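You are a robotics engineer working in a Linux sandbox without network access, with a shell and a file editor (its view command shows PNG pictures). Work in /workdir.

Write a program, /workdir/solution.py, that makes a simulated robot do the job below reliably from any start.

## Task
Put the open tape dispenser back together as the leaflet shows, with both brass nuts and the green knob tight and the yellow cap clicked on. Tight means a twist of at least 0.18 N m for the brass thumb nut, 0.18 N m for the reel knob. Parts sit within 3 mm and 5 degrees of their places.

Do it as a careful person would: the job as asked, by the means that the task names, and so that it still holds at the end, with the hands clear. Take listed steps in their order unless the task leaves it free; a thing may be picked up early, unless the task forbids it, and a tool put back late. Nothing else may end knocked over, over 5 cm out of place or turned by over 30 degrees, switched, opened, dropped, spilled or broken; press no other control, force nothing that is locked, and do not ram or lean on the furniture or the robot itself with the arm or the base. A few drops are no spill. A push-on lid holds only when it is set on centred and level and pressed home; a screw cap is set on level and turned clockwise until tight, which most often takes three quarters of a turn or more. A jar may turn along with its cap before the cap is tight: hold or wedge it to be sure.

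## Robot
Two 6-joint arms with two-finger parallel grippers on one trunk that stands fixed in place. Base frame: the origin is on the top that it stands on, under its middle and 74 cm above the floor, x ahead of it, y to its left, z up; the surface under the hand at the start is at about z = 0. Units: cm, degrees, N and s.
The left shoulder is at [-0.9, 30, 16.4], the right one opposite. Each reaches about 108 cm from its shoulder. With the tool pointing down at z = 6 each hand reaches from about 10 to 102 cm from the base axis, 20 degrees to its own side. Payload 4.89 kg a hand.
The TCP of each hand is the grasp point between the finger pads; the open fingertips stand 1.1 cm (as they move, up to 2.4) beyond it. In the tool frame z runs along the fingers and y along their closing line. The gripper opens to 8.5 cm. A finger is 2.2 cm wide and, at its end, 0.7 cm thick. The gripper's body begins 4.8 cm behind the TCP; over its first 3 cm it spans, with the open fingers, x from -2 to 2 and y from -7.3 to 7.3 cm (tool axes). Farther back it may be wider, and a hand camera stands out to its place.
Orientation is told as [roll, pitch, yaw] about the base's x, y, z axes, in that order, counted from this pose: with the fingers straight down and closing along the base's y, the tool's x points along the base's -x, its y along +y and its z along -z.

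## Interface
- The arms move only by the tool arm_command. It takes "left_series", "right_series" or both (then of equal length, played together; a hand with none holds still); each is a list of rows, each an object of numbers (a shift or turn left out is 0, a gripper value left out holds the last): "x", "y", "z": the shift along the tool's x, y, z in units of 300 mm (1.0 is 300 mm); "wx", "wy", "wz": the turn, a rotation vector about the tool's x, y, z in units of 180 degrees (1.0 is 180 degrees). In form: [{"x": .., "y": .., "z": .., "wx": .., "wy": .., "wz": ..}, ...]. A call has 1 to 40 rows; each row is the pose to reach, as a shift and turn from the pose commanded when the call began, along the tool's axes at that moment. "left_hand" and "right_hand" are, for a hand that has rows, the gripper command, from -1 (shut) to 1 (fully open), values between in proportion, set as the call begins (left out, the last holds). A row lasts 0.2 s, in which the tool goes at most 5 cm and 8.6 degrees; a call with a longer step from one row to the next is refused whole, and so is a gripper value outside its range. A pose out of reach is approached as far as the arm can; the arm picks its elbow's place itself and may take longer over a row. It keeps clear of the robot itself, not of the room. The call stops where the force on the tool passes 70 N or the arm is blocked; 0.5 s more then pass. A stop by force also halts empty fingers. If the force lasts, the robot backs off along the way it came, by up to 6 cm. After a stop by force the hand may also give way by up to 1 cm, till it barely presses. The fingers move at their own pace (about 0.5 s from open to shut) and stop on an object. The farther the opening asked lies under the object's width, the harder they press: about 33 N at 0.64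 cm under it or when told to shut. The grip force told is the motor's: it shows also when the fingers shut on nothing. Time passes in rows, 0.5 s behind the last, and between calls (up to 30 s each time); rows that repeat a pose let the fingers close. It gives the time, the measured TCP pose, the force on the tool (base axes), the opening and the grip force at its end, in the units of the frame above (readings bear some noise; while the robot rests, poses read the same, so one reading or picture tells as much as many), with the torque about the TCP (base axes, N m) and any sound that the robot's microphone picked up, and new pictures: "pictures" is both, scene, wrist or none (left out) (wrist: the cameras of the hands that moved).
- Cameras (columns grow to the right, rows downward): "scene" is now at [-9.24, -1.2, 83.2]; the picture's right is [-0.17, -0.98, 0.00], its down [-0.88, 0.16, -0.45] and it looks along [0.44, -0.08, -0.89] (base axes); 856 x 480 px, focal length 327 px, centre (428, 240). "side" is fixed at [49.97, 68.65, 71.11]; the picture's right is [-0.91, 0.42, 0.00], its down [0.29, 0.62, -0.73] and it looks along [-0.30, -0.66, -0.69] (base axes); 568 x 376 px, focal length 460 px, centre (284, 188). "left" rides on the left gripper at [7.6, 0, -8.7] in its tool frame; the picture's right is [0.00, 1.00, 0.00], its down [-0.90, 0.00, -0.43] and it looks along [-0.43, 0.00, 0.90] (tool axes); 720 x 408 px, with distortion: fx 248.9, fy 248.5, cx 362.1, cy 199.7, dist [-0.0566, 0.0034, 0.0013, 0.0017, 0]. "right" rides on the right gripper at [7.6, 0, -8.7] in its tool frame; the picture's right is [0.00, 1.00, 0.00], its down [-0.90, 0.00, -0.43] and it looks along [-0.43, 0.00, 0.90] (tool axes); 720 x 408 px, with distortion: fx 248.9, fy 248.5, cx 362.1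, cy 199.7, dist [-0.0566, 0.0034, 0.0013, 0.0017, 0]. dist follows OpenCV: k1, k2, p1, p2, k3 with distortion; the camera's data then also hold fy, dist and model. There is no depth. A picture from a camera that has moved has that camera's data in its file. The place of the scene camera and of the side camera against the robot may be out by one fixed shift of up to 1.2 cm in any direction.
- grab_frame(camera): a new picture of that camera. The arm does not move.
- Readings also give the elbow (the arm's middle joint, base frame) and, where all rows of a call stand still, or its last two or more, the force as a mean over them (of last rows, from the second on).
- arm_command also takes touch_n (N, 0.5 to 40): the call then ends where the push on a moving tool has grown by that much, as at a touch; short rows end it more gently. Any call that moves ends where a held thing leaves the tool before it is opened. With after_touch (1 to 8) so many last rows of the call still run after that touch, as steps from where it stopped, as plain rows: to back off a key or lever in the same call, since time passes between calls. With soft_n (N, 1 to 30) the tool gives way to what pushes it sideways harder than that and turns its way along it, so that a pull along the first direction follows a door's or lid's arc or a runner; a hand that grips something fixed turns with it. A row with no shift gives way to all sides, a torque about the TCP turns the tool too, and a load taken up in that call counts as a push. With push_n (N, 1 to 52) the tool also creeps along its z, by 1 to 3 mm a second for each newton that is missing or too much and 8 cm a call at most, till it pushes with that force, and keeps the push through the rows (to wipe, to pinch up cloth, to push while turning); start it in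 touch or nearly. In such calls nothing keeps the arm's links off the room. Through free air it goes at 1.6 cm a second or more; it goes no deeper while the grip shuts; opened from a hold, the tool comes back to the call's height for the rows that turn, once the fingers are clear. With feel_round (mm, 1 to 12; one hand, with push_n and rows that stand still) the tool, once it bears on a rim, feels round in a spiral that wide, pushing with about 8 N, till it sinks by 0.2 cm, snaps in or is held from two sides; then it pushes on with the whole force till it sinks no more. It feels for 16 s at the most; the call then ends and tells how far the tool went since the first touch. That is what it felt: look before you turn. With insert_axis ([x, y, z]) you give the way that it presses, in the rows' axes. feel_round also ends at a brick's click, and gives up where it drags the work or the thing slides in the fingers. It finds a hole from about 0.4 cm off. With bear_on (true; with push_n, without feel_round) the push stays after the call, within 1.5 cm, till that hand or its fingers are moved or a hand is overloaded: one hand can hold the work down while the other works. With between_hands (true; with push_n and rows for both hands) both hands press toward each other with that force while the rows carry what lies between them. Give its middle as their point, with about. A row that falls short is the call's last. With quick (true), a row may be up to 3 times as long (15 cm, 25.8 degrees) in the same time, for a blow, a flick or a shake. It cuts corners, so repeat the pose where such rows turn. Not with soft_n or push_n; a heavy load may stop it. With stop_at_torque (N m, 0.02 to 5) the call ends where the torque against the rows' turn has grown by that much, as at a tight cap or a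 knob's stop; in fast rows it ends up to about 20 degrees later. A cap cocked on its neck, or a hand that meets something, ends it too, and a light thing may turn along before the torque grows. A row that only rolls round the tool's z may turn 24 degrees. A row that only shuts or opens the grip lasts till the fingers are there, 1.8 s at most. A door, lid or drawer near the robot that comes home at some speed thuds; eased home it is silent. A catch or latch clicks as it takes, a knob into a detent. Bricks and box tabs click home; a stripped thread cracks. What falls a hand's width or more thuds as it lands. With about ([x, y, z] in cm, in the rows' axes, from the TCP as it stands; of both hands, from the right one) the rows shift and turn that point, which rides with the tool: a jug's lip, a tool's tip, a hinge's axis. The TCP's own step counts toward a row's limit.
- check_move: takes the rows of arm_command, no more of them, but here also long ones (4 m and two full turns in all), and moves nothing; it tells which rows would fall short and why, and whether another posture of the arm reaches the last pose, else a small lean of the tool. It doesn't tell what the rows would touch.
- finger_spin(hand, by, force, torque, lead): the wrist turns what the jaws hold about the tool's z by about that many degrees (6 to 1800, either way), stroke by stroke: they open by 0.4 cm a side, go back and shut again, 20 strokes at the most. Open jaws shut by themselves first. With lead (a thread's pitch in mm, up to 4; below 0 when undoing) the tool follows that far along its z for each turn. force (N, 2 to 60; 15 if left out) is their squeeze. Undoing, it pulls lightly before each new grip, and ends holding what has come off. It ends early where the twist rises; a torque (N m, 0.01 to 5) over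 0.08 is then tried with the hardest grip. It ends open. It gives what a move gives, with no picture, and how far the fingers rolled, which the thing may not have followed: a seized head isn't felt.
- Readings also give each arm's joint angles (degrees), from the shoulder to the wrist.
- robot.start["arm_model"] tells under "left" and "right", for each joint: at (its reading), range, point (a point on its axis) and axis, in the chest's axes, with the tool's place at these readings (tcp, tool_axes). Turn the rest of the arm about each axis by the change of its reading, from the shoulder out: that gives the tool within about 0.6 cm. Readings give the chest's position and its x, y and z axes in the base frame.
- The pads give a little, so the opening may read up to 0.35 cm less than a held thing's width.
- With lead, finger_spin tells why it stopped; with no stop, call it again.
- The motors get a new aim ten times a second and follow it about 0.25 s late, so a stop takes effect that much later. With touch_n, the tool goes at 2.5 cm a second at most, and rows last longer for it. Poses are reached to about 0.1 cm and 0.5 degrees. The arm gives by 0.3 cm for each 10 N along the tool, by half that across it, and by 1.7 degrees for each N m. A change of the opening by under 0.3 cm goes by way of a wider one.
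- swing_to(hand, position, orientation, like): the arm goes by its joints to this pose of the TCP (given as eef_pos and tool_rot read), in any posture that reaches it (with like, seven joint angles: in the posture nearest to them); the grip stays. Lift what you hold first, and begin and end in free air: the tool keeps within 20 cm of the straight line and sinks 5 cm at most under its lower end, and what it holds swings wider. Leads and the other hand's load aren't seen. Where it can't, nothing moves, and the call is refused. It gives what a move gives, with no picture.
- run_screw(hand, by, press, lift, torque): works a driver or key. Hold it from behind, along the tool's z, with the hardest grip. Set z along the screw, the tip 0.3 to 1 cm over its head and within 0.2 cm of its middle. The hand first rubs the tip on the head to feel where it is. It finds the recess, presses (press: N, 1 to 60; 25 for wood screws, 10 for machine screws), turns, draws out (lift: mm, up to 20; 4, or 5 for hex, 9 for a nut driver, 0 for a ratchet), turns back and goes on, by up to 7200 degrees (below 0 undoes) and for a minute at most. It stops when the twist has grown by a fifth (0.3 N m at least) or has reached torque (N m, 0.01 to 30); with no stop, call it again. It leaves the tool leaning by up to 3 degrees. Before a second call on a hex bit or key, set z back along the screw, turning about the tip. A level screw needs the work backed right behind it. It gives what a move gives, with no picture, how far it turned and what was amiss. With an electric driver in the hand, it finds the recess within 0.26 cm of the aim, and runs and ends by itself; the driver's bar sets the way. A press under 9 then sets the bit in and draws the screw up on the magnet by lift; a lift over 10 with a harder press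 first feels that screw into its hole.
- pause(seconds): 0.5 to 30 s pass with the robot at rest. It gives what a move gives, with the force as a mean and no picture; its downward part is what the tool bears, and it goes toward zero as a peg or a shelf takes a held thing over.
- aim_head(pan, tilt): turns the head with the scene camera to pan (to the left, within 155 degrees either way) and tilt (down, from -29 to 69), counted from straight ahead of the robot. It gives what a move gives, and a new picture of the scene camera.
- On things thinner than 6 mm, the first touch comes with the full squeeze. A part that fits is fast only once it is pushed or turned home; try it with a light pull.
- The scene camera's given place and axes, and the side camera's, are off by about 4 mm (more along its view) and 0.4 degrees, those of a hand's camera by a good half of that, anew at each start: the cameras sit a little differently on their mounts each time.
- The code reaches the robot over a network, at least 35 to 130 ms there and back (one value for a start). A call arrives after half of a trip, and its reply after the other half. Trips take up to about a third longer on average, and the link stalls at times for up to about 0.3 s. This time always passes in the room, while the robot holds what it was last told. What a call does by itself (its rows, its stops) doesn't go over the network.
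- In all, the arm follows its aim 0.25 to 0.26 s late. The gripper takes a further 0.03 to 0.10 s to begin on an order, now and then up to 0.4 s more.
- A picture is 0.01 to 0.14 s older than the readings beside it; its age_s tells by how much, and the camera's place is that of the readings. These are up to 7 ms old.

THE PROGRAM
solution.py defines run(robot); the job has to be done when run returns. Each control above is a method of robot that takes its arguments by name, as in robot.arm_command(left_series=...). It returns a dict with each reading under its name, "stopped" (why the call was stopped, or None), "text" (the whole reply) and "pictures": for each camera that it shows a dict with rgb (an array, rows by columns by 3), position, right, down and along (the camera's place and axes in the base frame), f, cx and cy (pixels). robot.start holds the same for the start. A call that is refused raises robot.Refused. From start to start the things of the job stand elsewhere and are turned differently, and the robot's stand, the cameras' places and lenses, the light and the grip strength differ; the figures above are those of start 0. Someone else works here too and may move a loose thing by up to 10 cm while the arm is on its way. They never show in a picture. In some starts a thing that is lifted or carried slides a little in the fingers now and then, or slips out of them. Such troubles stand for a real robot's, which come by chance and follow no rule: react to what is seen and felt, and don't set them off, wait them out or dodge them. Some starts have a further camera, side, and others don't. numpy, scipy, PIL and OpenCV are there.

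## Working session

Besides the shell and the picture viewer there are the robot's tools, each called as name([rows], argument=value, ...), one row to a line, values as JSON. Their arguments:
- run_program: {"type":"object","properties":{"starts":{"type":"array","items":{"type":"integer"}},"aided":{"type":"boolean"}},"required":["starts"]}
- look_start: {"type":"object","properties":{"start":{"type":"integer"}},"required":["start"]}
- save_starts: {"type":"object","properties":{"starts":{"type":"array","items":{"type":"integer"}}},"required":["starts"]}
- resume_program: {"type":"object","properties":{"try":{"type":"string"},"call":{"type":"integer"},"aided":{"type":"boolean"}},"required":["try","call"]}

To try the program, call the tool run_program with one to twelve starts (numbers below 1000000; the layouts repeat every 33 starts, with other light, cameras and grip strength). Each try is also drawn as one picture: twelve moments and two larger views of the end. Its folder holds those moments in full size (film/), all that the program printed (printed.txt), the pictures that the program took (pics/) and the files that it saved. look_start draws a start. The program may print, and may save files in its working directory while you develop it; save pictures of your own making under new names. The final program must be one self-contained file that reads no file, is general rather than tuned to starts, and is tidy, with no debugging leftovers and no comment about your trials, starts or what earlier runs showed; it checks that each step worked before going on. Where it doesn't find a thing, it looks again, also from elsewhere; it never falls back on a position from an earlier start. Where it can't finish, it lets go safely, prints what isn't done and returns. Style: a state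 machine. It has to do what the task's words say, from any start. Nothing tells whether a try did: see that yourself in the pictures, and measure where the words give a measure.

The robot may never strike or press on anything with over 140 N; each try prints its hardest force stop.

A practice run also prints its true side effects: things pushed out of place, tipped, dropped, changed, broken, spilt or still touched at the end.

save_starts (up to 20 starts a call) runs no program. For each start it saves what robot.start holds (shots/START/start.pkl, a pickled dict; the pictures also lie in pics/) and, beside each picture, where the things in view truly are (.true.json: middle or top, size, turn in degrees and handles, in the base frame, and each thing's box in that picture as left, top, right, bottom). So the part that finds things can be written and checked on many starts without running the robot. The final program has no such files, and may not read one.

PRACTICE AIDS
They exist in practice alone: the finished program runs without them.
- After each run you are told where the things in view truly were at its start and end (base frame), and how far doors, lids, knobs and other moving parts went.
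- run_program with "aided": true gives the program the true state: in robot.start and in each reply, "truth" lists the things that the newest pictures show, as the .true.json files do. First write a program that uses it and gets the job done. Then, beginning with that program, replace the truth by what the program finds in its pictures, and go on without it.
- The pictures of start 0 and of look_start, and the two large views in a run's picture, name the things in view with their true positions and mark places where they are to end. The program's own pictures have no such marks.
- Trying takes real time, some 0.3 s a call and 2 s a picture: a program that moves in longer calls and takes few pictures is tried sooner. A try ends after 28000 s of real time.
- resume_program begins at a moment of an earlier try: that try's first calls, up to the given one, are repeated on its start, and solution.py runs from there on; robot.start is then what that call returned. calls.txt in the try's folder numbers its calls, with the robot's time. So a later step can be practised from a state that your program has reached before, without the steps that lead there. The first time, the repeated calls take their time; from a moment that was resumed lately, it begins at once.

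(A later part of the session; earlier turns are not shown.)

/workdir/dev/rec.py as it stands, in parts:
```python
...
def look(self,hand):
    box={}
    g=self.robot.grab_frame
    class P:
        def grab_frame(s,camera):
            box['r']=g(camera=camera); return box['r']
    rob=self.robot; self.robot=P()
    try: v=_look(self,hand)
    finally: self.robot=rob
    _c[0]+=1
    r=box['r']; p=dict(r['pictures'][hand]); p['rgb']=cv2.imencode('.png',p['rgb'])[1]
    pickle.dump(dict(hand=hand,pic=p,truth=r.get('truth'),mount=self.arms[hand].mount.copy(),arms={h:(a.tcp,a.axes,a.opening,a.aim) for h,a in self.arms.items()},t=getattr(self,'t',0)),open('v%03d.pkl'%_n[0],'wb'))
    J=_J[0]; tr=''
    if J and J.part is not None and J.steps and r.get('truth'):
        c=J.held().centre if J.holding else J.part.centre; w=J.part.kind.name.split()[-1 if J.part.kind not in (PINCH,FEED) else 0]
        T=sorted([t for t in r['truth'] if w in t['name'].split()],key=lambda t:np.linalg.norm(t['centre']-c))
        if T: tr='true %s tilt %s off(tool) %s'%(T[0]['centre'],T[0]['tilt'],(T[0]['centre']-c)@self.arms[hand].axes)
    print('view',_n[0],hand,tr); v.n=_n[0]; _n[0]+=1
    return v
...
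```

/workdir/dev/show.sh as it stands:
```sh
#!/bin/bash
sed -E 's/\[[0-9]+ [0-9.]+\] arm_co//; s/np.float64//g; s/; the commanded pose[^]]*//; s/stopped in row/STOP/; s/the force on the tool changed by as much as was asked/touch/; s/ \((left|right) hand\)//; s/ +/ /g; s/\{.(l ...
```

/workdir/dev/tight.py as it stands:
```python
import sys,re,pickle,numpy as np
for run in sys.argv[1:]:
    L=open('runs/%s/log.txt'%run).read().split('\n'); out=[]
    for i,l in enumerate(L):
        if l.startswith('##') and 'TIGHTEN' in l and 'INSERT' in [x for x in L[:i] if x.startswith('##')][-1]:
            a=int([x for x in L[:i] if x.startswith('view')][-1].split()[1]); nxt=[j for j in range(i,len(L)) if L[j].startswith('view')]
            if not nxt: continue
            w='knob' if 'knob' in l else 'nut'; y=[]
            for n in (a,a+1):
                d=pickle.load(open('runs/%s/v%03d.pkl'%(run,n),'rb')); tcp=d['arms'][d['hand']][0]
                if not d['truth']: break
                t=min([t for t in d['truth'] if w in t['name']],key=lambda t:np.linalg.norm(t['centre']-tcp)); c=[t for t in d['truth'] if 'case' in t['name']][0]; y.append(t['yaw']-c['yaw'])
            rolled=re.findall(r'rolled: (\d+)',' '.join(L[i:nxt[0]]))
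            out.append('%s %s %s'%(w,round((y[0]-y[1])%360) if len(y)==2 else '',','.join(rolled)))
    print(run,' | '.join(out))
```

```bash
cd /workdir && n=$(grep -n "PROBE nut" runs/026_start3/log.txt | cut -d: -f1); dev/show.sh runs/026_start3/log.txt 400 | sed -n "$((n-39)),$((n+5))p" | sed -E "s/\{.pictures.: .wrist.\}//; s/ w2.* g3./ /; s/.hand.*torque.: 0.3//" | awk 'NR<15||NR%3==0||NR>39' | cut -c1-170; grep -h PROBE runs/026_start{5,7,11,19,21}/log.txt | cut -c1-420; python3 dev/tight.py $(ls runs | grep ^026) | grep nut
```

```text
# inserted 10.19 10.1
## 228 560 TIGHTEN thumb nut on the feed-side stud
 620.5 finger_spin r n0 {, 'lead': 1.0} -> [28.04 11.94 12.58] [0.8, -0.3, -101.5] F[0.3 0.4 -0.2] T[0.02 -0.04 0.05] w3.80 g0 ['fingers rolled: 1030.0', 'strokes: 7']
 689.0 finger_spin r n0 {, 'lead': 1.0} -> [27.97 11.95 12.2 ] [-0.1, -0.6, -101.3] F[0. -0.3 -1.1] T[0.03 0.03 0. ] w3.80 g0 ['fingers rolled: 1080.0', 'strokes: 7']
 746.5 finger_spin r n0 {, 'lead': 1.0} -> [27.86 11.91 12.02] [0.4, 0.1, 165.2] F[-0.2 0.6 -1.1] T[-0.01 -0.02 0.02] w3.80 g0 ['fingers rolled: 447.0', 'strokes: 7', 'st
 748.8 r n9 -> [27.82 11.91 11.99] [0.3, -0.3, -134.6] F[-0.1 0.3 0. ] T[0.01 0. -0.01] w3.80 g0 
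 750.4 r n4 h-1.0 -> [27.82 11.91 12. ] [0.3, -0.3, -134.5] F[-0.2 0.4 -0.2] T[0.05 -0.03 0.1 ] w2.53 g26 
 751.1 r n1  -> [27.82 11.91 12. ] [0.3, -0.3, -134.5] F[0.8 -0.3 0.6] T[0.18 0.13 0.08] w2.53 g26 
 751.9 r n1  -> [27.87 11.95 12. ] [0.1, -0.4, -138.4] F[-2.3 -0.3 -0.2] T[-0.04 0.02 0.31] w2.58 g26 
 752.7 r n1  -> [27.81 11.89 11.99] [0.2, 0.1, -142.3] F[-2.8 2.4 0.3] T[0.09 0.03 0.18] w2.58 g26 
 753.5 r n1  -> [27.84 11.92 12.01] [0.3, -0.3, -146.6] F[-1.9 4.3 0. ] T[0.09 0.05 0.12] w2.58 g26 
 754.3 r n1  -> [27.85 11.92 12. ] [0.3, -0.3, -150.4] F[0.1 0.2 0.6] T[0.02 -0.01 0.09] w2.55 g26 
 755.0 r n1  -> [27.86 11.93 12. ] [0.2, -0.3, -143.1] F[-0.1 0. 0.2] T[0.01 0.01 -0.15] w2.59 g25 
 755.8 r n1  -> [27.86 11.94 12. ] [0.2, -0.3, -135.0] F[-0.1 -0.8 -1.1] T[0.06 0.06 -0.07] w2.54 g26 
 756.6 r n1  -> [27.8 11.87 11.99] [0.4, -0.5, -130.0] F[3.2 -3.1 0.9] T[0.03 0.12 -0.13] w2.54 g26 ['right hand out of reach, approached as far as the arm can: row 1 (ro
 758.9 r n1  -> [27.75 11.88 12. ] [0.8, -0.2, -129.5] F[7. -5.8 0.5] T[0.09 0.06 -0.02] w2.54 g26 ['right hand out of reach, approached as far as the arm can: row 1 (row
 761.3 r n1  -> [27.49 12.09 12. ] [1.4, -0.3, -128.7] F[6.1 -6.3 -0.1] T[0.06 0.01 -0.01] w2.54 g26 ['right hand out of reach, approached as far as the arm can: row 1 (r
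 763.6 r n1  -> [27.34 12.18 12. ] [1.4, -0.2, -140.7] F[4.4 -6.1 0.2] T[0.02 0.05 0.11] w2.54 g26 
 766.0 r n1  -> [27.24 12.18 11.98] [1.4, 0.2, -152.3] F[1. -2.9 0.3] T[0.04 0.14 0.18] w2.59 g26 
 768.4 r n1  -> [27.24 12.2 11.97] [1.3, 0.2, -164.4] F[1.8 -3. -0.3] T[-0.02 0.07 0.11] w2.59 g26 
 770.8 r n1  -> [27.24 12.22 11.95] [1.2, 0.5, -176.4] F[-1.5 -3. -0.7] T[0. 0.08 0.12] w2.59 g26 
 773.1 r n1  -> [27.23 12.25 11.95] [0.9, 1.1, 171.6] F[1.4 -4.3 0. ] T[0.07 0.01 0.11] w2.59 g25 
 775.4 r n1  -> [27.22 12.28 11.96] [0.6, 1.0, 159.6] F[0. -0.6 -0.9] T[0.03 0.04 0.15] w2.59 g26 
# PROBE nut 0/0/8 4/0/31 8/0/18 12/0/12 16/0/9 9/0/-15 0/0/-7 -4/0/-13 -5/0/-3 -5/0/-11 -5/-1/-2 -5/0/-6 -5/0/0 -6/-1/-1 -2/2/9 2/6/14 6/9/11 10/12/17 14/16/15 18/20/18 2
 777.0 r n4 h-0.07 -> [27.22 12.35 12.07] [0.6, 1.0, 159.1] F[0.8 0.4 0. ] T[-0.03 -0.01 -0.02] w3.98 g0 
 778.5 r n4 h-1.0 -> [27.19 12.31 12.06] [0.6, 1.0, 159.2] F[-1.7 -3.3 0.7] T[0.13 -0.1 0.08] w2.55 g26 
 781.7 r n11 {'stop_at_torque': 0.23} -> [27.23 12.3 12.05] [0.0, 1.3, 134.0] F[-0.1 -1. 1.5] T[-0.05 0.07 0.03] w2.52 g25 ['STOP 11: the torque grew by the amount asked]
 783.2 r n4 h-0.07 -> [27.23 12.31 12.05] [0.0, 1.2, 134.0] F[0.4 0. -1. ] T[0. 0.01 -0.01] w3.93 g0 
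 784.4 r n3 -> [27.2 12.31 15.9 ] [0.0, 1.2, 134.0] F[-0.5 0.1 0.2] T[0. 0.04 0.03] w3.93 g0 
# PROBE nut 0/0/4 4/0/26 7/0/23 12/0/13 16/0/5 8/0/-13 0/-1/-2 -8/-6/-10 -16/-10/-6 -24/-14/-8 -32/-21/-4 -40/-26/-6 -48/-34/-4 -56/-41/-6 -52/-40/5 -48/-37/7 -44/-36/1 -40/-35/11 -36/-34/26 -32/-32/5 -28/-28/5 -24/-24/6 -20/-20/8 -16/-17/10 -12/-13/14 -8/-9/14 -4/-5/11 -0/-1/11 4/3/9 8/7/9 12/10/14 16/14/13
# PROBE nut 0/0/6 4/2/16 8/4/21 12/4/17 16/4/17 8/4/-10 0/4/-20 -8/4/-23 -16/4/-13 -24/4/-6 -32/4/-26 -40/4/-11 -48/4/-13 -56/4/-4 -52/4/24 -48/4/20 -44/4/15 -40/4/9 -36/4/10 -32/4/12 -28/4/23 -24/4/22 -20/4/15 -17/4/20 -12/4/15 -8/4/12 -4/4/5 -0/4/15 4/4/23 8/4/23 12/4/22 16/4/12
# PROBE knob 0/0/8 3/2/40 7/5/35 11/8/41 15/10/48 9/10/-42 1/2/-35 -8/-6/-27 -16/-14/-14 -24/-22/-14 -32/-30/-5 -40/-38/0 -48/-46/-1 -56/-55/-4 -52/-50/1 -48/-46/0 -44/-43/4 -40/-39/4 -36/-34/3 -32/-31/7 -28/-27/10 -24/-23/16 -20/-19/16 -16/-16/17 -12/-12/25 -9/-8/24 -4/-4/25 -1/-1/32 3/2/34 7/5/38 11/8/52 15/10/42
# PROBE nut 0/0/10 4/0/26 8/0/22 12/0/16 16/0/9 8/0/-6 0/0/-3 -7/-1/-24 -16/-9/-8 -24/-17/-10 -32/-25/-1 -40/-34/-2 -48/-42/-1 -56/-50/-2 -52/-46/1 -48/-42/3 -44/-38/-1 -40/-34/4 -36/-30/4 -32/-27/7 -28/-22/15 -24/-18/5 -20/-15/10 -16/-13/16 -12/-11/18 -9/-8/16 -5/-5/27 -0/-2/28 4/-2/23 8/-2/21 12/-2/13 16/-2/5
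# PROBE knob 0/0/-7 3/3/36 7/6/42 11/9/47 15/12/60 9/10/-32 1/2/-31 -8/-6/-24 -16/-14/-8 -24/-23/-5 -32/-31/-1 -40/-39/-2 -48/-47/-3 -56/-55/0 -52/-51/0 -48/-47/5 -44/-43/-4 -40/-39/0 -36/-35/4 -32/-31/4 -28/-28/8 -24/-24/10 -20/-20/14 -17/-16/16 -13/-13/19 -8/-9/20 -5/-5/21 -1/-1/30 3/3/41 7/6/24 11/9/51 15/11/35
# PROBE nut 0/0/10 3/0/36 7/0/25 11/0/19 16/0/21 8/0/-22 0/0/-12 -8/-2/-29 -16/-10/-21 -24/-17/-13 -32/-25/-5 -40/-34/-5 -48/-41/-2 -56/-50/-5 -52/-46/3 -48/-42/5 -44/-38/4 -40/-34/0 -36/-30/11 -32/-26/8 -28/-23/9 -25/-20/15 -20/-17/22 -16/-14/1 -13/-11/28 -9/-8/32 -5/-5/36 -1/-3/39 3/-3/35 8/-2/20 11/-2/21 15/-2/16
# PROBE knob 0/0/-2 3/3/40 7/6/44 11/9/54 15/12/63 9/10/-55 0/2/-33 -8/-6/-27 -16/-14/-21 -24/-22/-12 -32/-30/-7 -40/-38/-3 -48/-46/-1 -56/-54/0 -52/-51/0 -48/-47/3 -44/-43/1 -40/-39/3 -36/-35/4 -32/-31/6 -28/-27/11 -25/-23/12 -20/-19/13 -16/-15/15 -12/-11/23 -9/-7/25 -5/-4/25 -1/0/34 3/3/32 7/6/51 11/9/51 15/12/64
# PROBE nut 0/0/8 3/1/29 7/3/42 11/3/26 16/4/20 8/4/-5 0/3/-23 -7/-5/-24 -16/-13/-13 -24/-21/-9 -32/-29/-3 -40/-37/-2 -48/-45/-3 -56/-53/-3 -52/-49/2 -48/-46/3 -44/-42/6 -40/-37/1 -36/-34/-1 -32/-30/1 -28/-26/3 -24/-22/2 -20/-18/14 -16/-14/16 -12/-11/17 -8/-8/17 -4/-5/26 -0/-2/28 4/1/34 8/4/25 11/4/27 16/4/22
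# PROBE nut 0/0/3 4/4/1 8/8/0 12/12/2 16/16/0 8/8/4 -0/0/-2 -8/-8/4 -16/-16/1 -24/-24/1 -32/-32/4 -40/-40/1 -48/-48/0 -56/-56/-2 -52/-52/0 -48/-48/1 -44/-44/-1 -40/-40/0 -36/-36/1 -32/-32/1 -28/-28/3 -24/-24/1 -20/-20/0 -16/-16/-2 -12/-12/-4 -8/-8/0 -4/-4/-3 -0/0/1 4/4/1 8/8/-2 12/12/2 16/16/-4
# PROBE nut 0/0/-3 4/4/1 8/8/2 12/11/3 16/15/0 8/7/0 -0/-1/1 -8/-8/-1 -16/-17/2 -24/-24/-1 -32/-32/0 -40/-40/-2 -48/-48/-1 -56/-56/-3 -52/-53/-1 -48/-48/2 -44/-45/-2 -40/-40/3 -36/-37/2 -32/-33/2 -28/-28/2 -24/-25/0 -20/-21/-1 -16/-17/1 -12/-13/-1 -8/-8/2 -4/-4/2 0/0/1 4/4/1 8/7/1 12/11/-1 16/15/3
# PROBE nut 0/0/1 4/4/-1 8/8/0 12/12/-3 16/16/1 8/8/-4 0/0/1 -8/-8/4 -16/-16/-2 -24/-24/1 -32/-32/-4 -40/-40/1 -48/-48/-5 -56/-56/1 -52/-52/2 -48/-48/-1 -44/-44/3 -40/-40/-1 -36/-36/1 -32/-32/3 -28/-28/5 -24/-24/-1 -20/-20/2 -16/-16/1 -12/-12/1 -8/-8/-2 -4/-4/2 0/0/-1 4/4/-3 8/8/2 12/12/3 16/16/0
026_start0 nut 32 1020,1080,86 | nut 31 1020,1080,86 | knob 27 1020,900,234
026_start11 nut 27 1080,1080,21 | nut 33 1030,1080,183 | knob 29 1020,900,233
026_start19 nut 27 1070,1080,11 | nut 30 1090,1080,17
026_start21 nut 28 1070,1080,31 | nut 8 1080,1080,1080,720
026_start3 nut 25 1070,1080,11 | nut 137 1030,1080,447 | knob 25 1080,900,184
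026_start5 nut 26 1070,1080,12 | nut 77 1020,1080,202 | knob 26 1020,900,234
026_start7 nut 31 1030,1080,498 | nut 28 1030,1080,421,29 | knob 23 1020,900,234
026_start9 nut 47 1030,1080,421 | nut 27 1070,1080,37 | knob 28 1090,890,184
```

```bash
cd /workdir && grep -c "crack" runs/026_*/log.txt | tr '\n' ' ' | sed 's/runs.026_start//g; s/.log.txt//g'; echo; sed -n '/CHOOSE thumb nut on the feed/,$p' runs/026_start21/log.txt > /tmp/l; dev/show.sh /tmp/l 210 | awk '/SURVEY/{s=1} /CHOOSE/{s=0} !s' | grep -v "^ .* n[0-9]* \(h[-0-9.]* \)\?->.*g[0-9]* $" | grep -v PROBE | sed 's/thumb nut on the feed-side stud//; s/off(tool)//' | head -62
```

```text
0:0 11:0 17:0 18:0 19:0 21:0 26:0 3:0 30:0 5:0 7:0 9:0 
## 220 580 CHOOSE 
## 220 580 APPROACH 
view 62 left true [43.2, 10.7, 1.6] tilt 0  [-0.05 -0.02 -0.05]
# approach True [43.16 10.77 1.55] [-0.02 0.02 0. ] 0.62
## 222 583 GRASP 
 585.9 l n2 {'touch_n': 5} -> [43.23 10.69 3.57] [0.0, -0.2, -44.6] F[0. 0.2 -0.1] T[0.03 0. -0.02] w3.93 g0 
 586.9 l n2 {'touch_n': 5} -> [43.2 10.81 3.58] [0.0, -0.2, -44.6] F[0.1 0.1 0.3] T[0. 0.01 0.01] w3.93 g0 
view 63 left true [43.2, 10.8, 1.6] tilt 2  [-0.01 -0.01 -0.05]
# grip [-0.04 -0. 0. ] 0.0 0.5
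## 227 588 ALIGN 
 591.6 l n12 -> [48.98 2.36 15.73] [0.2, 0.0, -1.8] F[-0.4 0.2 -0.2] T[0.01 -0.02 0. ] w0.00 g27 ['heard: thud', 'STOP 12: the held thing left the tool]
The thumb nut left the fingers.
## 250 626 CHOOSE 
## 250 626 APPROACH 
view 74 left true [45.9, 7.2, 0.8] tilt 0  [-0.08 0.08 -0.03]
# approach False [45.85 7.3 0.75] [0.04 0.03 0. ] 0.41
## 252 659 GRASP 
 661.5 l n2 {'touch_n': 5} -> [45.84 7.09 2.98] [-0.1, -11.9, -90.2] F[0. 0. -0.2] T[-0.02 -0.01 -0.01] w3.93 g0 
 662.5 l n2 {'touch_n': 5} -> [46.01 7.28 3.07] [-0.1, -12.0, -90.2] F[-1.3 0.1 0.7] T[0.04 -0.01 0.02] w3.93 g0 
 663.5 l n2 {'touch_n': 5} -> [45.88 7.18 3.08] [-0.1, -11.9, -90.2] F[0.3 0.6 1.2] T[-0.01 -0.03 -0.02] w3.93 g0 
view 75 left true [45.9, 7.2, 0.8] tilt 1  [-0.11 0.01 -0.03]
# grip [-0.04 0. 0.01] 0.0 0.49
## 258 665 SET_DOWN 
 667.4 l n15 -> [36.2 4.55 16. ] [0.4, -10.5, -81.0] F[-0.7 0.2 -0.6] T[-0.03 0. 0.01] w0.02 g26 ['STOP 7: the held thing left the tool]
The thumb nut left the fingers.
## 281 702 CHOOSE 
## 281 702 APPROACH 
view 86 left true [46.2, 8.1, 0.8] tilt 0  [0.03 -0.01 -0.05]
# approach True [46.23 8.03 0.75] [0.03 -0.1 0. ] 0.63
## 283 733 GRASP 
 735.6 l n2 {'touch_n': 5} -> [46.18 7.94 2.85] [0.0, 0.1, 89.8] F[-0.3 -0.1 0.1] T[-0.01 -0.02 -0.01] w3.96 g0 
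 736.6 l n2 {'touch_n': 5} -> [46.18 8.03 2.86] [0.0, 0.1, 89.8] F[0.2 0.2 -0.5] T[0.02 0.01 -0.03] w3.96 g0 
view 87 left true [46.2, 8.1, 0.8] tilt 1  [-0.07 -0.02 -0.05]
# grip [-0.07 0. -0. ] 0.0 0.57
## 288 738 ALIGN 
 740.5 l n18 -> [46.87 7. 15.94] [0.0, 0.1, 72.2] F[-0.4 0.2 0.3] T[-0.03 -0.02 -0.01] w0.00 g30 ['STOP 7: the held thing left the tool]
The thumb nut left the fingers.
## 311 780 CHOOSE 
## 311 780 APPROACH 
view 98 left true [42.5, 7.4, 0.8] tilt 180  [0.18 -0.05 -0.05]
# approach True [42.5 7.19 0.75] [0.05 -0.39 0. ] 0.47
## 313 804 GRASP 
 806.8 l n2 {'touch_n': 5} -> [42.56 7.17 2.72] [-0.2, 0.0, 90.1] F[0. -0.1 -1. ] T[-0.01 -0.03 -0.03] w4.00 g0 
 807.8 l n2 {'touch_n': 5} -> [42.46 7.16 2.69] [-0.2, 0.0, 90.1] F[-0.8 0. -0.4] T[0.04 -0.04 0.01] w4.00 g0 
view 99 left true [42.5, 7.4, 0.8] tilt 180  [-0.21 -0.03 -0.05]
# grip [0.03 0. -0. ] 0.0 0.08
## 318 809 ALIGN 
view 100 left true [49.4, 2.4, 13.7] tilt 180  [-0.2 0.03 0.05]
# grip [0. 0. 0.28] 0.1 0.28
# case [-0.05 0.16 0. ] 0.05 0.67
## 320 814 INSERT 
 815.5 l n2 {'touch_n': 5} -> [48.99 2.54 14.15] [-0.2, -0.1, -2.2] F[-1.5 -0.5 0. ] T[0.01 0. 0.01] w2.58 g36 
 816.5 l n2 {'touch_n': 5} -> [49.12 2.44 14.23] [-0.2, -0.1, -2.2] F[0.1 -0.6 -1.1] T[-0.01 -0.02 0. ] w2.58 g36 
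 817.4 l n2 {'touch_n': 5} -> [49.01 2.45 14.22] [-0.2, -0.1, -2.2] F[-0.4 0.3 -0.5] T[0.02 0.03 0.01] w2.58 g36 
# engage [0.05 0.03 12. ]
 818.6 l n2 {'touch_n': 6} -> [49.01 2.45 13.54] [-0.2, -0.1, -2.2] F[-0.6 0.2 0.6] T[-0.02 0.02 0. ] w2.53 g36 ["STOP 1: touch]
 821.4 l n2 {'push_n': 10, 'feel_round': 4} -> [48.9 2.47 12.23] [-0.1, 0.2, -2.2] F[0. -0.2 0.7] T[0.03 -0.02 0.01] w2.53 g36 ['went: [-0.11, 0.02, -1.22]', 'STOP 2: it sank and bears again, or is held from tw
# inserted 9.26 10.1
## 325 821 TIGHTEN 
 882.0 finger_spin l n0 {'hand': 'left', 'by': 1800, 'force': 15, 'torque': 0.3, 'lead': 1.0} -> [49.06 2.44 12.21] [-0.9, -0.2, 177.1] F[-0.2 0.3 -0.1] T[0.01 0. 0.02] w3.85 g0 ['fingers rolled: 1080.0', 'stro
 951.0 finger_spin l n0 {'hand': 'left', 'by': 1800, 'force': 15, 'torque': 0.3, 'lead': 1.0} -> [49.15 2.42 12.32] [-1.3, -0.1, 176.1] F[0.1 0.6 -1.2] T[0.01 0.02 0. ] w3.85 g0 ['fingers rolled: 1080.0', 'stro
 1019.7 finger_spin l n0 {'hand': 'left', 'by': 1800, 'force': 15, 'torque': 0.3, 'lead': 1.0} -> [49.2 2.37 12.55] [-1.7, -0.4, 175.8] F[0.1 -0.3 -0.4] T[0.02 -0.01 -0.01] w3.85 g0 ['fingers rolled: 1080.0', '
```

```bash
cd /workdir; ls; ls src dev; wc -l src/*.py; ls runs | tail -30
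```

```text
__pycache__
dev
pics
runs
shots
solution.py
src
start0
truthlib.py
dev:
T10.py
base.py
build.sh
cover.py
fake.py
g1.py
g10.py
g2.py
g3.py
g4.py
g5.py
g6.py
g7.py
g8.py
g9.py
k1.py
k2.py
k3.py
lib.py
mont.py
p1.py
p2.py
p3.py
p4.py
p5.py
p6.py
p7.py
p8.py
q1.py
rec.py
show.sh
sum.py
t1.py
t10.py
t11.py
t12.py
t13.py
t14.py
t2.py
t3.py
t4.py
t5.py
t6.py
t7.py
t8.py
t9.py
tight.py
util.py
v.py
x.py

src:
a_head.py
b_body.py
c_view.py
d_fit.py
e_things.py
f_plan.py
g_find.py
m_rig.py
n_motion.py
o_plan.py
p_job.py
   43 src/a_head.py
  119 src/b_body.py
  100 src/c_view.py
  187 src/d_fit.py
  110 src/e_things.py
   51 src/f_plan.py
  197 src/g_find.py
  103 src/m_rig.py
  119 src/n_motion.py
  165 src/o_plan.py
  346 src/p_job.py
 1540 total
021_start10
022_start10
023_start33
023_start36
023_start38
023_start40
023_start42
023_start44
023_start50
023_start51
023_start52
023_start54
023_start59
023_start63
024_start0
024_start10
024_start2
025_start10
026_start0
026_start11
026_start17
026_start18
026_start19
026_start21
026_start26
026_start3
026_start30
026_start5
026_start7
026_start9
```

```bash
cd /workdir; cat src/a_head.py src/b_body.py src/c_view.py src/d_fit.py
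```

```text
"""Reassembles the open tape dispenser with two arms and their hand cameras.

Lengths are in cm, forces in N, and angles in radians unless a name says degrees.
"""
import contextlib
import copy
import functools
import itertools
import re
from collections import Counter
from dataclasses import dataclass
from enum import Enum, auto

import cv2
import numpy as np
from scipy import ndimage
from scipy.spatial.distance import cdist
from scipy.spatial.transform import Rotation

UP = np.array([0.0, 0.0, 1.0])
DEG = np.pi / 180


def unit(v):
    return v / np.maximum(np.linalg.norm(v, axis=-1, keepdims=True), 1e-9)


def turn(rotvec):
    return Rotation.from_rotvec(rotvec).as_matrix()


def angle_between(a, b):
    return Rotation.from_matrix(a.T @ b).magnitude()


def wrap(angle):
    return (angle + np.pi) % (2 * np.pi) - np.pi


def heading(angle):
    return np.array([np.cos(angle), np.sin(angle), 0 * angle]).T


# ---------------------------------------------------------------- the robot's shape

HANDS = ("left", "right")
MIRROR = {"left": np.array([1.0, 1, 1]), "right": np.array([1.0, -1, 1])}
POINTING_DOWN = np.diag([-1.0, 1, -1])
SHOULDER = np.array([6.0, 42.0, 16.4])
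UPPER_ARM, FOREARM, WRIST_OFFSET, WRIST_LINK, WRIST_TO_TCP = 42.5, 39.2, 13.35, 10.0, 24.2
FULL_OPENING = 8.5
CAMERA_PLACE = np.array([7.6, 0.0, -8.7])


def other(hand):
    return HANDS[1 - HANDS.index(hand)]


def tool_axes(yaw, tilt=0.0):
    """Tool axes; a positive tilt leans the fingers away from the camera's side."""
    return turn(yaw * UP) @ turn([0, -tilt, 0]) @ POINTING_DOWN


def fingertip(opening):
    """How far the fingertips stand beyond the TCP."""
    return np.sqrt(5.75 ** 2 - (opening / 2 - 0.57) ** 2) - 3.3


def stance_of(hand, tcp, axes):
    """Arm coordinates of a pose: azimuth, reach and height of the wrist, and three wrist angles."""
    x, z = axes[:, 0] * MIRROR[hand], axes[:, 2] * MIRROR[hand]
    wrist = tcp * MIRROR[hand] - WRIST_TO_TCP * z - SHOULDER
    reach = np.sqrt(max(wrist[0] ** 2 + wrist[1] ** 2 - WRIST_OFFSET ** 2, 1.0))
    azimuth = np.arctan2(wrist[1], wrist[0]) + np.arctan2(WRIST_OFFSET, reach)
    ahead, aside = heading(azimuth), heading(azimuth + np.pi / 2)
    pitch = np.pi / 2 - np.arctan2(z @ ahead, -z[2])
    link = np.sin(pitch) * ahead + np.cos(pitch) * UP
    roll = np.arctan2(np.cross(z, link) @ x, -link @ x)
    return np.array([azimuth, reach, wrist[2], pitch, np.arcsin(np.clip(z @ aside, -1, 1)), roll])


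def pose_of(hand, stance):
    azimuth, reach, height, pitch, lean, roll = stance
    ahead, aside = heading(azimuth), heading(azimuth + np.pi / 2)
    link = np.sin(pitch) * ahead + np.cos(pitch) * UP
    z = np.cos(lean) * (np.cos(pitch) * ahead - np.sin(pitch) * UP) + np.sin(lean) * aside
    x = np.sin(roll) * np.cross(z, link) - np.cos(roll) * link
    tcp = SHOULDER + reach * ahead - WRIST_OFFSET * aside + height * UP + WRIST_TO_TCP * z
    x, z = x * MIRROR[hand], z * MIRROR[hand]
    return tcp * MIRROR[hand], np.stack([x, np.cross(z, x), z], 1)


def arm_bend(stance):
    """Shoulder and elbow angles of a stance."""
    _, reach, height, pitch = stance[:4]
    out, up = reach - WRIST_LINK * np.sin(pitch), height - WRIST_LINK * np.cos(pitch)
    cosine = (out ** 2 + up ** 2 - UPPER_ARM ** 2 - FOREARM ** 2) / (2 * UPPER_ARM * FOREARM)
    elbow = np.arccos(np.clip(cosine, -1, 1))
    return np.arctan2(out, up) - np.arctan2(FOREARM * np.sin(elbow), UPPER_ARM + FOREARM * np.cos(elbow)), elbow


def in_range(stance):
    shoulder, elbow = arm_bend(stance)
    return (22 * DEG < elbow < 155 * DEG and shoulder > -85 * DEG and abs(stance[0]) < 165 * DEG
            and abs(stance[4]) < 62 * DEG and abs(stance[5]) < 168 * DEG)


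def rod(a, b, radius, count):
    """A row of balls (x, y, z, radius) from a to b."""
    a, b = np.array([[*a, radius], [*b, radius]])
    return a + (b - a) * (np.arange(count) / (count - 1))[:, None]


HAND_BALLS = np.array([[0, 0, 0.8, 1.7], [0, 1.8, -2, 2.2], [0, -1.8, -2, 2.2], [0, 3.8, -5.5, 2.8],
                       [0, -3.8, -5.5, 2.8], [0, 0, -9, 4.6], [0, 0, -14, 4.2], [0, 0, -19, 4.0],
                       [8.0, 0, -9.8, 3.0], [-4.2, 0, -8.8, 2.4]])
HEAD_POLE = np.vstack([[[0, 0, 1.5, 3.4], [0, 0, 4.6, 3.4]], rod([-9, 0, 9], [-1, 0, 9], 2.5, 4),
                       rod([-2, 0, 10], [-19, 0, 85], 1.6, 26)])


def arm_balls(hand, stance):
    """Balls that cover an arm, in three groups: foot and upper arm, forearm, wrist and hand."""
    azimuth, reach, height, pitch = stance[:4]
    ahead, aside = heading(azimuth), heading(azimuth + np.pi / 2)
    shoulder = arm_bend(stance)[0]
    elbow = SHOULDER + UPPER_ARM * (np.sin(shoulder) * ahead + np.cos(shoulder) * UP)
    wrist = SHOULDER + reach * ahead + height * UP
    knuckle = wrist - WRIST_LINK * (np.sin(pitch) * ahead + np.cos(pitch) * UP)
    upper = np.vstack([[[*SHOULDER[:2], 0, 7.8]], rod(SHOULDER - 11 * UP, SHOULDER + 2 * UP, 6.4, 4),
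                       rod(SHOULDER - 5 * aside, SHOULDER - 15.5 * aside, 6.6, 4),
                       rod(SHOULDER - 13.8 * aside, elbow - 13.8 * aside, 5.4, 10),
                       rod(elbow - 15.5 * aside, elbow - 2 * aside, 6.6, 4)])
    fore = np.vstack([rod(elbow - 0.7 * aside, knuckle - 0.7 * aside, 4.4, 10),
                      rod(knuckle + 2 * aside, knuckle - 9 * aside, 4.4, 4)])
    lower = rod(knuckle - WRIST_OFFSET * aside, wrist - WRIST_OFFSET * aside, 4.6, 3)
    for group in (upper, fore, lower):
        group[:, :3] *= MIRROR[hand]
    tcp, axes = pose_of(hand, stance)
    gripper = np.column_stack([tcp + HAND_BALLS[:, :3] @ axes.T, HAND_BALLS[:, 3]])
    return upper, fore, np.vstack([lower, gripper])


def gap(a, b):
    """The least distance between two sets of balls."""
    return (cdist(a[:, :3], b[:, :3]) - a[:, 3:] - b[:, 3]).min()


def gripper_boxes(opening):
    """Boxes (low corner, high corner) in tool axes that cover the fingers, then the rest of the hand."""
    inner, tip = opening / 2, fingertip(opening)
    finger = [([-1.1, inner, tip - 3.8], [1.1, inner + 0.75, tip]),
              ([-1.1, inner, tip - 3.8], [1.1, inner + 1.1, tip - 1.7]),
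              ([-1.3, inner, tip - 4.5], [1.3, inner + 1.9, tip - 3.3]),
              ([-1.3, inner, tip - 6.0], [1.3, inner + 3.1, tip - 4.0]),
              ([-2.0, inner, tip - 6.0], [2.0, inner + 1.4, tip - 3.9]),
              ([-2.0, min(inner, 2.0), -9.3], [2.0, max(6.3, inner + 3.1), tip - 6.0])]
    boxes = finger + [([lo[0], -hi[1], lo[2]], [hi[0], -lo[1], hi[2]]) for lo, hi in finger]
    boxes += [([-3.8, -3.8, -20], [3.8, 3.8, -6.3]), ([-5.8, -2.2, -11], [-3.8, 2.2, -6.8]),
              ([3.8, -2.2, -12.5], [10.2, 2.2, -7.6])]
    return np.array(boxes, float)


# ---------------------------------------------------------------- pictures

def edge_directions(colour):
    """For each pixel the doubled angle of its edge's normal, as a vector that is longer where it is distinct."""
    across, down = (cv2.Sobel(colour, cv2.CV_32F, *order, scale=1 / 8) for order in ((1, 0), (0, 1)))
    doubled = np.stack([(across ** 2 - down ** 2).sum(2), 2 * (across * down).sum(2)], -1)
    floor = 5.0 ** 2 + (0.03 * colour.sum(2)) ** 2 / 3
    return doubled / ((across ** 2 + down ** 2).sum(2) + floor)[..., None]


def doubled_angle(normals):
    return np.stack([normals[..., 0] ** 2 - normals[..., 1] ** 2, 2 * normals[..., 0] * normals[..., 1]], -1)


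class View:
    """One picture of a hand camera. `mount` is that camera's shared correction: shift and turn."""

    def __init__(self, hand, picture, mount, opening, robot_balls):
        self.hand, self.mount, self.rgb = hand, mount, picture["rgb"]
        self.given_place = np.array(picture["position"], float)
        axes = np.stack([picture["right"], picture["down"], picture["along"]], 1)
        self.given_axes = Rotation.from_matrix(axes).as_matrix()
        self.focal = np.array([picture["f"], picture.get("fy", picture["f"])])
        self.centre = np.array([picture["cx"], picture["cy"]])
        self.dist = np.array(picture.get("dist", np.zeros(5)))
        self.size = np.array(self.rgb.shape[1::-1])
        self.colour = cv2.GaussianBlur(self.rgb.astype(np.float32), (0, 0), 0.6)
        self.clear = self._unblocked(opening, robot_balls)
        self.grain = edge_directions(self.colour) * self.clear[..., None]

    def unmasked(self):
        """The same view with nothing left out, for what lies between the fingers."""
        whole = copy.copy(self)
        whole.clear, whole.grain = np.ones_like(self.clear), edge_directions(self.colour)
        whole.clear[[0, -1]] = whole.clear[:, [0, -1]] = False
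        return whole

    def frame(self, mount=None):
        mount = self.mount if mount is None else mount
        return self.given_place + self.given_axes @ mount[:3], self.given_axes @ turn(mount[3:])

    @property
    def place(self):
        return self.frame()[0]

    def _pixels(self, local):
        depth = np.maximum(local[..., 2], 0.5)
        x, y = local[..., 0] / depth, local[..., 1] / depth
        k1, k2, p1, p2, k3 = self.dist
        r2 = np.minimum(x * x + y * y, 6.0)
        radial = 1 + r2 * (k1 + r2 * (k2 + r2 * k3))
        bent = np.stack([x * radial + 2 * p1 * x * y + p2 * (r2 + 2 * x * x),
                         y * radial + 2 * p2 * x * y + p1 * (r2 + 2 * y * y)], -1)
        return np.where(local[..., 2:] > 0.5, bent * self.focal + self.centre, -1000.0)

    def project(self, points, mount=None):
        place, axes = self.frame(mount)
        return self._pixels((points - place) @ axes)

    def rays(self, pixels):
        matrix = np.array([[self.focal[0], 0, self.centre[0]], [0, self.focal[1], self.centre[1]], [0, 0, 1]])
        flat = cv2.undistortPointsIter(np.array(pixels, float).reshape(-1, 1, 2), matrix, self.dist, None, None,
                                       (cv2.TERM_CRITERIA_COUNT, 20, 0))[:, 0]
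        return unit(np.column_stack([flat, np.ones(len(flat))])) @ self.frame()[1].T

    def on_plane(self, pixels, height):
        rays, place = self.rays(pixels), self.place
        return place + rays * ((height - place[2]) / np.minimum(rays[:, 2], -1e-3))[:, None]

    def _unblocked(self, opening, robot_balls):
        """Mask of the pixels that neither the gripper nor an arm covers."""
        blocked = np.zeros(self.rgb.shape[:2], np.uint8)
        to_camera = np.array([[0, 1, 0], [-0.903, 0, -0.43], [-0.43, 0, 0.903]])
        corners = np.indices((2, 2, 2)).reshape(3, -1).T
        for low, high in gripper_boxes(opening)[:-2]:
            low[2] = max(low[2], -9.0)
            local = (low + corners * (high - low) - CAMERA_PLACE) @ to_camera.T
            cv2.fillConvexPoly(blocked, cv2.convexHull(self._pixels(local).astype(np.int32)), 1)
        blocked = cv2.dilate(blocked, np.ones((13, 13), np.uint8))
        coarse = np.stack(np.meshgrid(np.arange(2, self.size[0], 4), np.arange(2, self.size[1], 4)), -1)
        offsets = robot_balls[:, :3] - self.given_place
        along = self.rays(coarse) @ offsets.T
        hit = ((along > 0) & ((offsets ** 2).sum(1) - along ** 2 < (robot_balls[:, 3] + 0.3) ** 2)).any(1)
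        blocked |= cv2.resize(hit.reshape(coarse.shape[:2]).astype(np.uint8), tuple(self.size))
        blocked[:3] = blocked[-3:] = blocked[:, :3] = blocked[:, -3:] = 1
        return blocked == 0

    def sees(self, pixels):
        column, row = np.moveaxis(np.clip(np.rint(pixels), 0, self.size - 1).astype(int), -1, 0)
        return self.clear[row, column]

    def sample(self, pixels, image=None):
        """Interpolated values of an image (the colours, if none is given) at these pixels."""
        image = self.colour if image is None else image
        flat = pixels.astype(np.float32).reshape(-1, 2)
        padded = np.vstack([flat, np.zeros((-len(flat) % 256, 2), np.float32)]).reshape(-1, 256, 2)
        values = cv2.remap(image, padded, None, cv2.INTER_LINEAR, borderMode=cv2.BORDER_REPLICATE)
        return values.reshape(-1, *image.shape[2:])[:len(flat)].reshape(*pixels.shape[:-1], *image.shape[2:])


# ---------------------------------------------------------------- fitting shapes to pictures

def outside(excess):
    """The distance from a solid, given by how far a point lies beyond it in each of its directions."""
    excess = np.asarray(excess)
    return np.sqrt((np.maximum(excess, 0) ** 2).sum(0)) + np.minimum(excess.max(0), 0)


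class Shape:
    """A thing in its own frame.

    Its bulk is posts (x, y, radius, foot, top) and blocks (low corner, high corner);
    its edges are the posts' sides, level circles (x, y, z, radius) and lines (start, end).
    """

    def __init__(self, posts=(), circles=(), lines=(), blocks=(), spacing=0.3):
        self.posts, self.blocks = np.reshape(posts, (-1, 5)), np.reshape(blocks, (-1, 2, 3))
        self.spacing = spacing
        points, tangents = [np.zeros((0, 3))], [np.zeros((0, 3))]
        for x, y, z, radius in circles:
            angles = np.linspace(0, 2 * np.pi, int(np.clip(2 * np.pi * radius / spacing, 12, 48)), endpoint=False)
            points.append([x, y, z] + radius * heading(angles))
            tangents.append(heading(angles + np.pi / 2))
        for start, end in np.reshape(lines, (-1, 2, 3)):
            points.append(self._spread(start, end))
            tangents.append(np.tile(unit(end - start), (len(points[-1]), 1)))
        self.points, self.tangents = np.vstack(points), np.vstack(tangents)

    def _spread(self, start, end):
        count = int(np.clip(np.linalg.norm(end - start) / self.spacing, 1, 20))
        return start + (end - start) * (np.arange(count)[:, None] + 0.5) / count

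    def joined(self, part, offset):
        """This shape with another one added at an offset."""
        both = Shape(np.vstack([self.posts, part.posts + offset[[0, 1, 2, 2, 2]] * [1, 1, 0, 1, 1]]),
                     blocks=np.vstack([self.blocks, part.blocks + offset]))
        both.points, both.tangents = np.vstack([self.points, part.points + offset]), np.vstack([self.tangents, part.tangents])
        return both

    def distance(self, points, limit):
        """How far each point is from the bulk, below 0 inside it; beyond the limit, only a lower bound."""
        x, y, radius, foot, top = self.posts.T
        corners = np.vstack([*self.blocks, np.c_[x - radius, y - radius, foot], np.c_[x + radius, y + radius, top]])
        distance = outside(np.maximum(corners.min(0) - points, points - corners.max(0)).T)
        close = distance < limit
        if close.any():
            near = points[close].T[:, :, None]
            round_ones = outside([np.hypot(near[0] - x, near[1] - y) - radius, np.maximum(near[2] - top, foot - near[2])])
            square_ones = outside(np.maximum(self.blocks[:, 0].T[:, None] - near, near - self.blocks[:, 1].T[:, None]))
            distance[close] = np.hstack([round_ones, square_ones]).min(1)
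        return distance

    def hides(self, points, eye):
        """Which of these points the bulk covers from the eye."""
        ray = np.where(np.abs(eye - points) < 1e-6, 1e-6, eye - points)
        faces = np.sort([(self.blocks[:, :1] + 0.03 - points) / ray, (self.blocks[:, 1:] - 0.03 - points) / ray], axis=0)
        boxed = faces[0].max(2).clip(0) < faces[1].min(2).clip(None, 1)
        x, y, radius, foot, top = self.posts.T[:, :, None]
        ends = np.sort([(foot + 0.03 - points[:, 2]) / ray[:, 2], (top - 0.03 - points[:, 2]) / ray[:, 2]], axis=0).clip(0, 1)
        dx, dy = points[:, 0] - x, points[:, 1] - y
        nearest = np.clip(-(dx * ray[:, 0] + dy * ray[:, 1]) / np.maximum((ray[:, :2] ** 2).sum(1), 1e-9), *ends)
        inside = np.hypot(dx + nearest * ray[:, 0], dy + nearest * ray[:, 1]) < radius - 0.03
        return (inside & (ends[1] > ends[0])).any(0) | boxed.any(0)

    def outline(self, eye):
        """Points on the edges that show from the eye, and the edges' directions there."""
        points, tangents = [self.points], [self.tangents]
        for x, y, radius, foot, top in self.posts:
            away = np.hypot(eye[0] - x, eye[1] - y)
            if away > 1.5 * radius and top - foot > 0.5:
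                sides = heading(np.arctan2(eye[1] - y, eye[0] - x) + np.arccos(radius / away) * np.array([1, -1]))
                for side in radius * sides:
                    points.append(self._spread(side + [x, y, foot], side + [x, y, top]))
                    tangents.append(np.tile(UP, (len(points[-1]), 1)))
        points, tangents = np.vstack(points), np.vstack(tangents)
        seen = ~self.hides(points, eye)
        return points[seen], tangents[seen]


class Body:
    """A shape at a place. `slack` tells how far a fit may shift and turn it along its own axes."""

    def __init__(self, shape, origin, axes=np.eye(3), slack=(1, 1, 0, 0, 0, 0)):
        self.shape, self.origin, self.axes = shape, np.array(origin, float), np.array(axes, float)
        self.slack = np.array(slack, float)

    def local(self, points):
        return (points - self.origin) @ self.axes

    def world(self, points):
        return self.origin + np.asarray(points) @ self.axes.T

    def distance(self, points, limit=10.0):
        return self.shape.distance(self.local(points), limit)

    def edges(self, view, others=()):
        """The points of its outline that a view can see, with their pixels and the edges' normals there."""
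        points, tangents = self.shape.outline(self.local(view.place))
        points, tangents = self.world(points), tangents @ self.axes.T
        pixels = view.project(points)
        along = view.project(points + 0.05 * tangents) - pixels
        seen = view.sees(pixels) & (np.linalg.norm(along, axis=1) > 0.06)
        for other in others:
            if other is not self:
                seen &= ~other.shape.hides(other.local(points), other.local(view.place))
        return points[seen], pixels[seen], unit(along[seen, ::-1] * [1, -1])


def nearest_edges(view, pixels, normals, reach):
    """How far along each normal the picture has an edge, and how distinct that is (0 to 1)."""
    steps = np.arange(-reach - 1, reach + 1.1, 0.5)
    line = pixels[:, None] + steps[:, None] * normals[:, None]
    aside = 0.5 * normals[:, None, ::-1] * [1, -1]
    profile = (view.sample(line + aside) + view.sample(line - aside)) / 2
    slope, steps = np.linalg.norm(profile[:, 2:] - profile[:, :-2], axis=2), steps[1:-1]
    inner = slope[:, 1:-1]
    peaks = (inner >= slope[:, 2:]) * (inner > slope[:, :-2]) * inner * np.exp(-1.4 * (steps[1:-1] / reach) ** 2)
    best, each = peaks.argmax(1) + 1, np.arange(len(pixels))
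    before, peak, after = slope[each, best - 1], slope[each, best], slope[each, best + 1]
    offset = steps[best] + np.clip(0.25 * (before - after) / np.minimum(before - 2 * peak + after, -1e-6), -0.5, 0.5)
    return offset, (peaks.max(1) > 0) * peak ** 2 / (peak ** 2 + 10.0 ** 2)


MOUNT_SLACK = np.array([0.3, 0.3, 0.5, 0.3 * DEG, 0.3 * DEG, 0.3 * DEG])


def adjust(bodies, views, reaches=(4, 3, 2, 1.5, 1.5), others=(), calibrate=()):
    """Moves the bodies, and the camera mounts of the hands in `calibrate`, till the outlines lie on edges."""
    slack = np.concatenate([body.slack for body in bodies] + [MOUNT_SLACK] * len(calibrate))
    mounts = [next(view.mount for view in views if view.hand == hand) for hand in calibrate]
    moved = np.concatenate([np.zeros(6 * len(bodies)), *mounts]) / np.maximum(slack, 1e-9)
    for reach in reaches:
        blocks, misses, weights = [], [], []
        for (index, body), view in itertools.product(enumerate(bodies), views):
            points, pixels, normals = body.edges(view, others)
            if len(points) < 6:
                continue
            miss, weight = nearest_edges(view, pixels, normals, reach)
            shift = ((view.project(points[:, None] + 0.01 * np.eye(3)) - pixels[:, None]) * normals[:, None]).sum(2) / 0.01
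            block = np.zeros((len(points), len(slack)))
            block[:, 6 * index:6 * index + 6] = np.hstack([shift @ body.axes,
                                                           np.cross(points - body.origin, shift) @ body.axes])
            if view.hand in calibrate:
                first = 6 * (len(bodies) + calibrate.index(view.hand))
                block[:, first:first + 6] = -np.hstack([shift @ view.given_axes,
                                                        np.cross(points - view.place, shift) @ view.given_axes])
            blocks.append(block * slack), misses.append(miss), weights.append(weight)
        if not blocks:
            return
        block, miss, weight = np.vstack(blocks), np.concatenate(misses), np.concatenate(weights)
        step = np.zeros(len(slack))
        for scale in np.geomspace(reach, max(reach / 5, 0.35), 4):
            robust = weight / (1 + ((miss - block @ step) / scale) ** 2)
            step = np.linalg.solve(block.T @ (block * robust[:, None]) + np.eye(len(slack)),
                                   block.T @ (robust * miss) - moved)
        moved += step
        changes = (step * slack).reshape(-1, 6)
        for body, change in zip(bodies, changes):
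            body.origin, body.axes = body.world(change[:3]), body.axes @ turn(change[3:])
        for mount, change in zip(mounts, changes[len(bodies):]):
            mount += change


def likeness(body, views, others=(), shifts=None):
    """How well edges run along a body's visible outline (up to 1); with shifts of the body, for each of them."""
    tried = np.zeros((1, 3)) if shifts is None else shifts
    total, count = np.zeros(len(tried)), 5
    for view in views:
        points, pixels, normals = body.edges(view, others)
        if len(points):
            gradient = (view.project(points[:, None] + 0.1 * np.eye(3)) - pixels[:, None]) / 0.1
            shifted = pixels + np.tensordot(tried, gradient, (1, 1))
            total += (view.sample(shifted, view.grain) * doubled_angle(normals)).sum((1, 2))
            count += len(points)
    return total[0] / count if shifts is None else total / count


def snap(body, views, shifts, others=()):
    """Moves a body by the best of these shifts and returns its likeness there."""
    scores = likeness(body, views, others, shifts)
    body.origin = body.origin + shifts[scores.argmax()]
    return scores.max()


def level_shifts(reach, step):
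    steps = np.arange(-reach, reach + step / 2, step)
    return np.array([(x, y, 0) for x in steps for y in steps if np.hypot(x, y) < 1.1 * reach])
```

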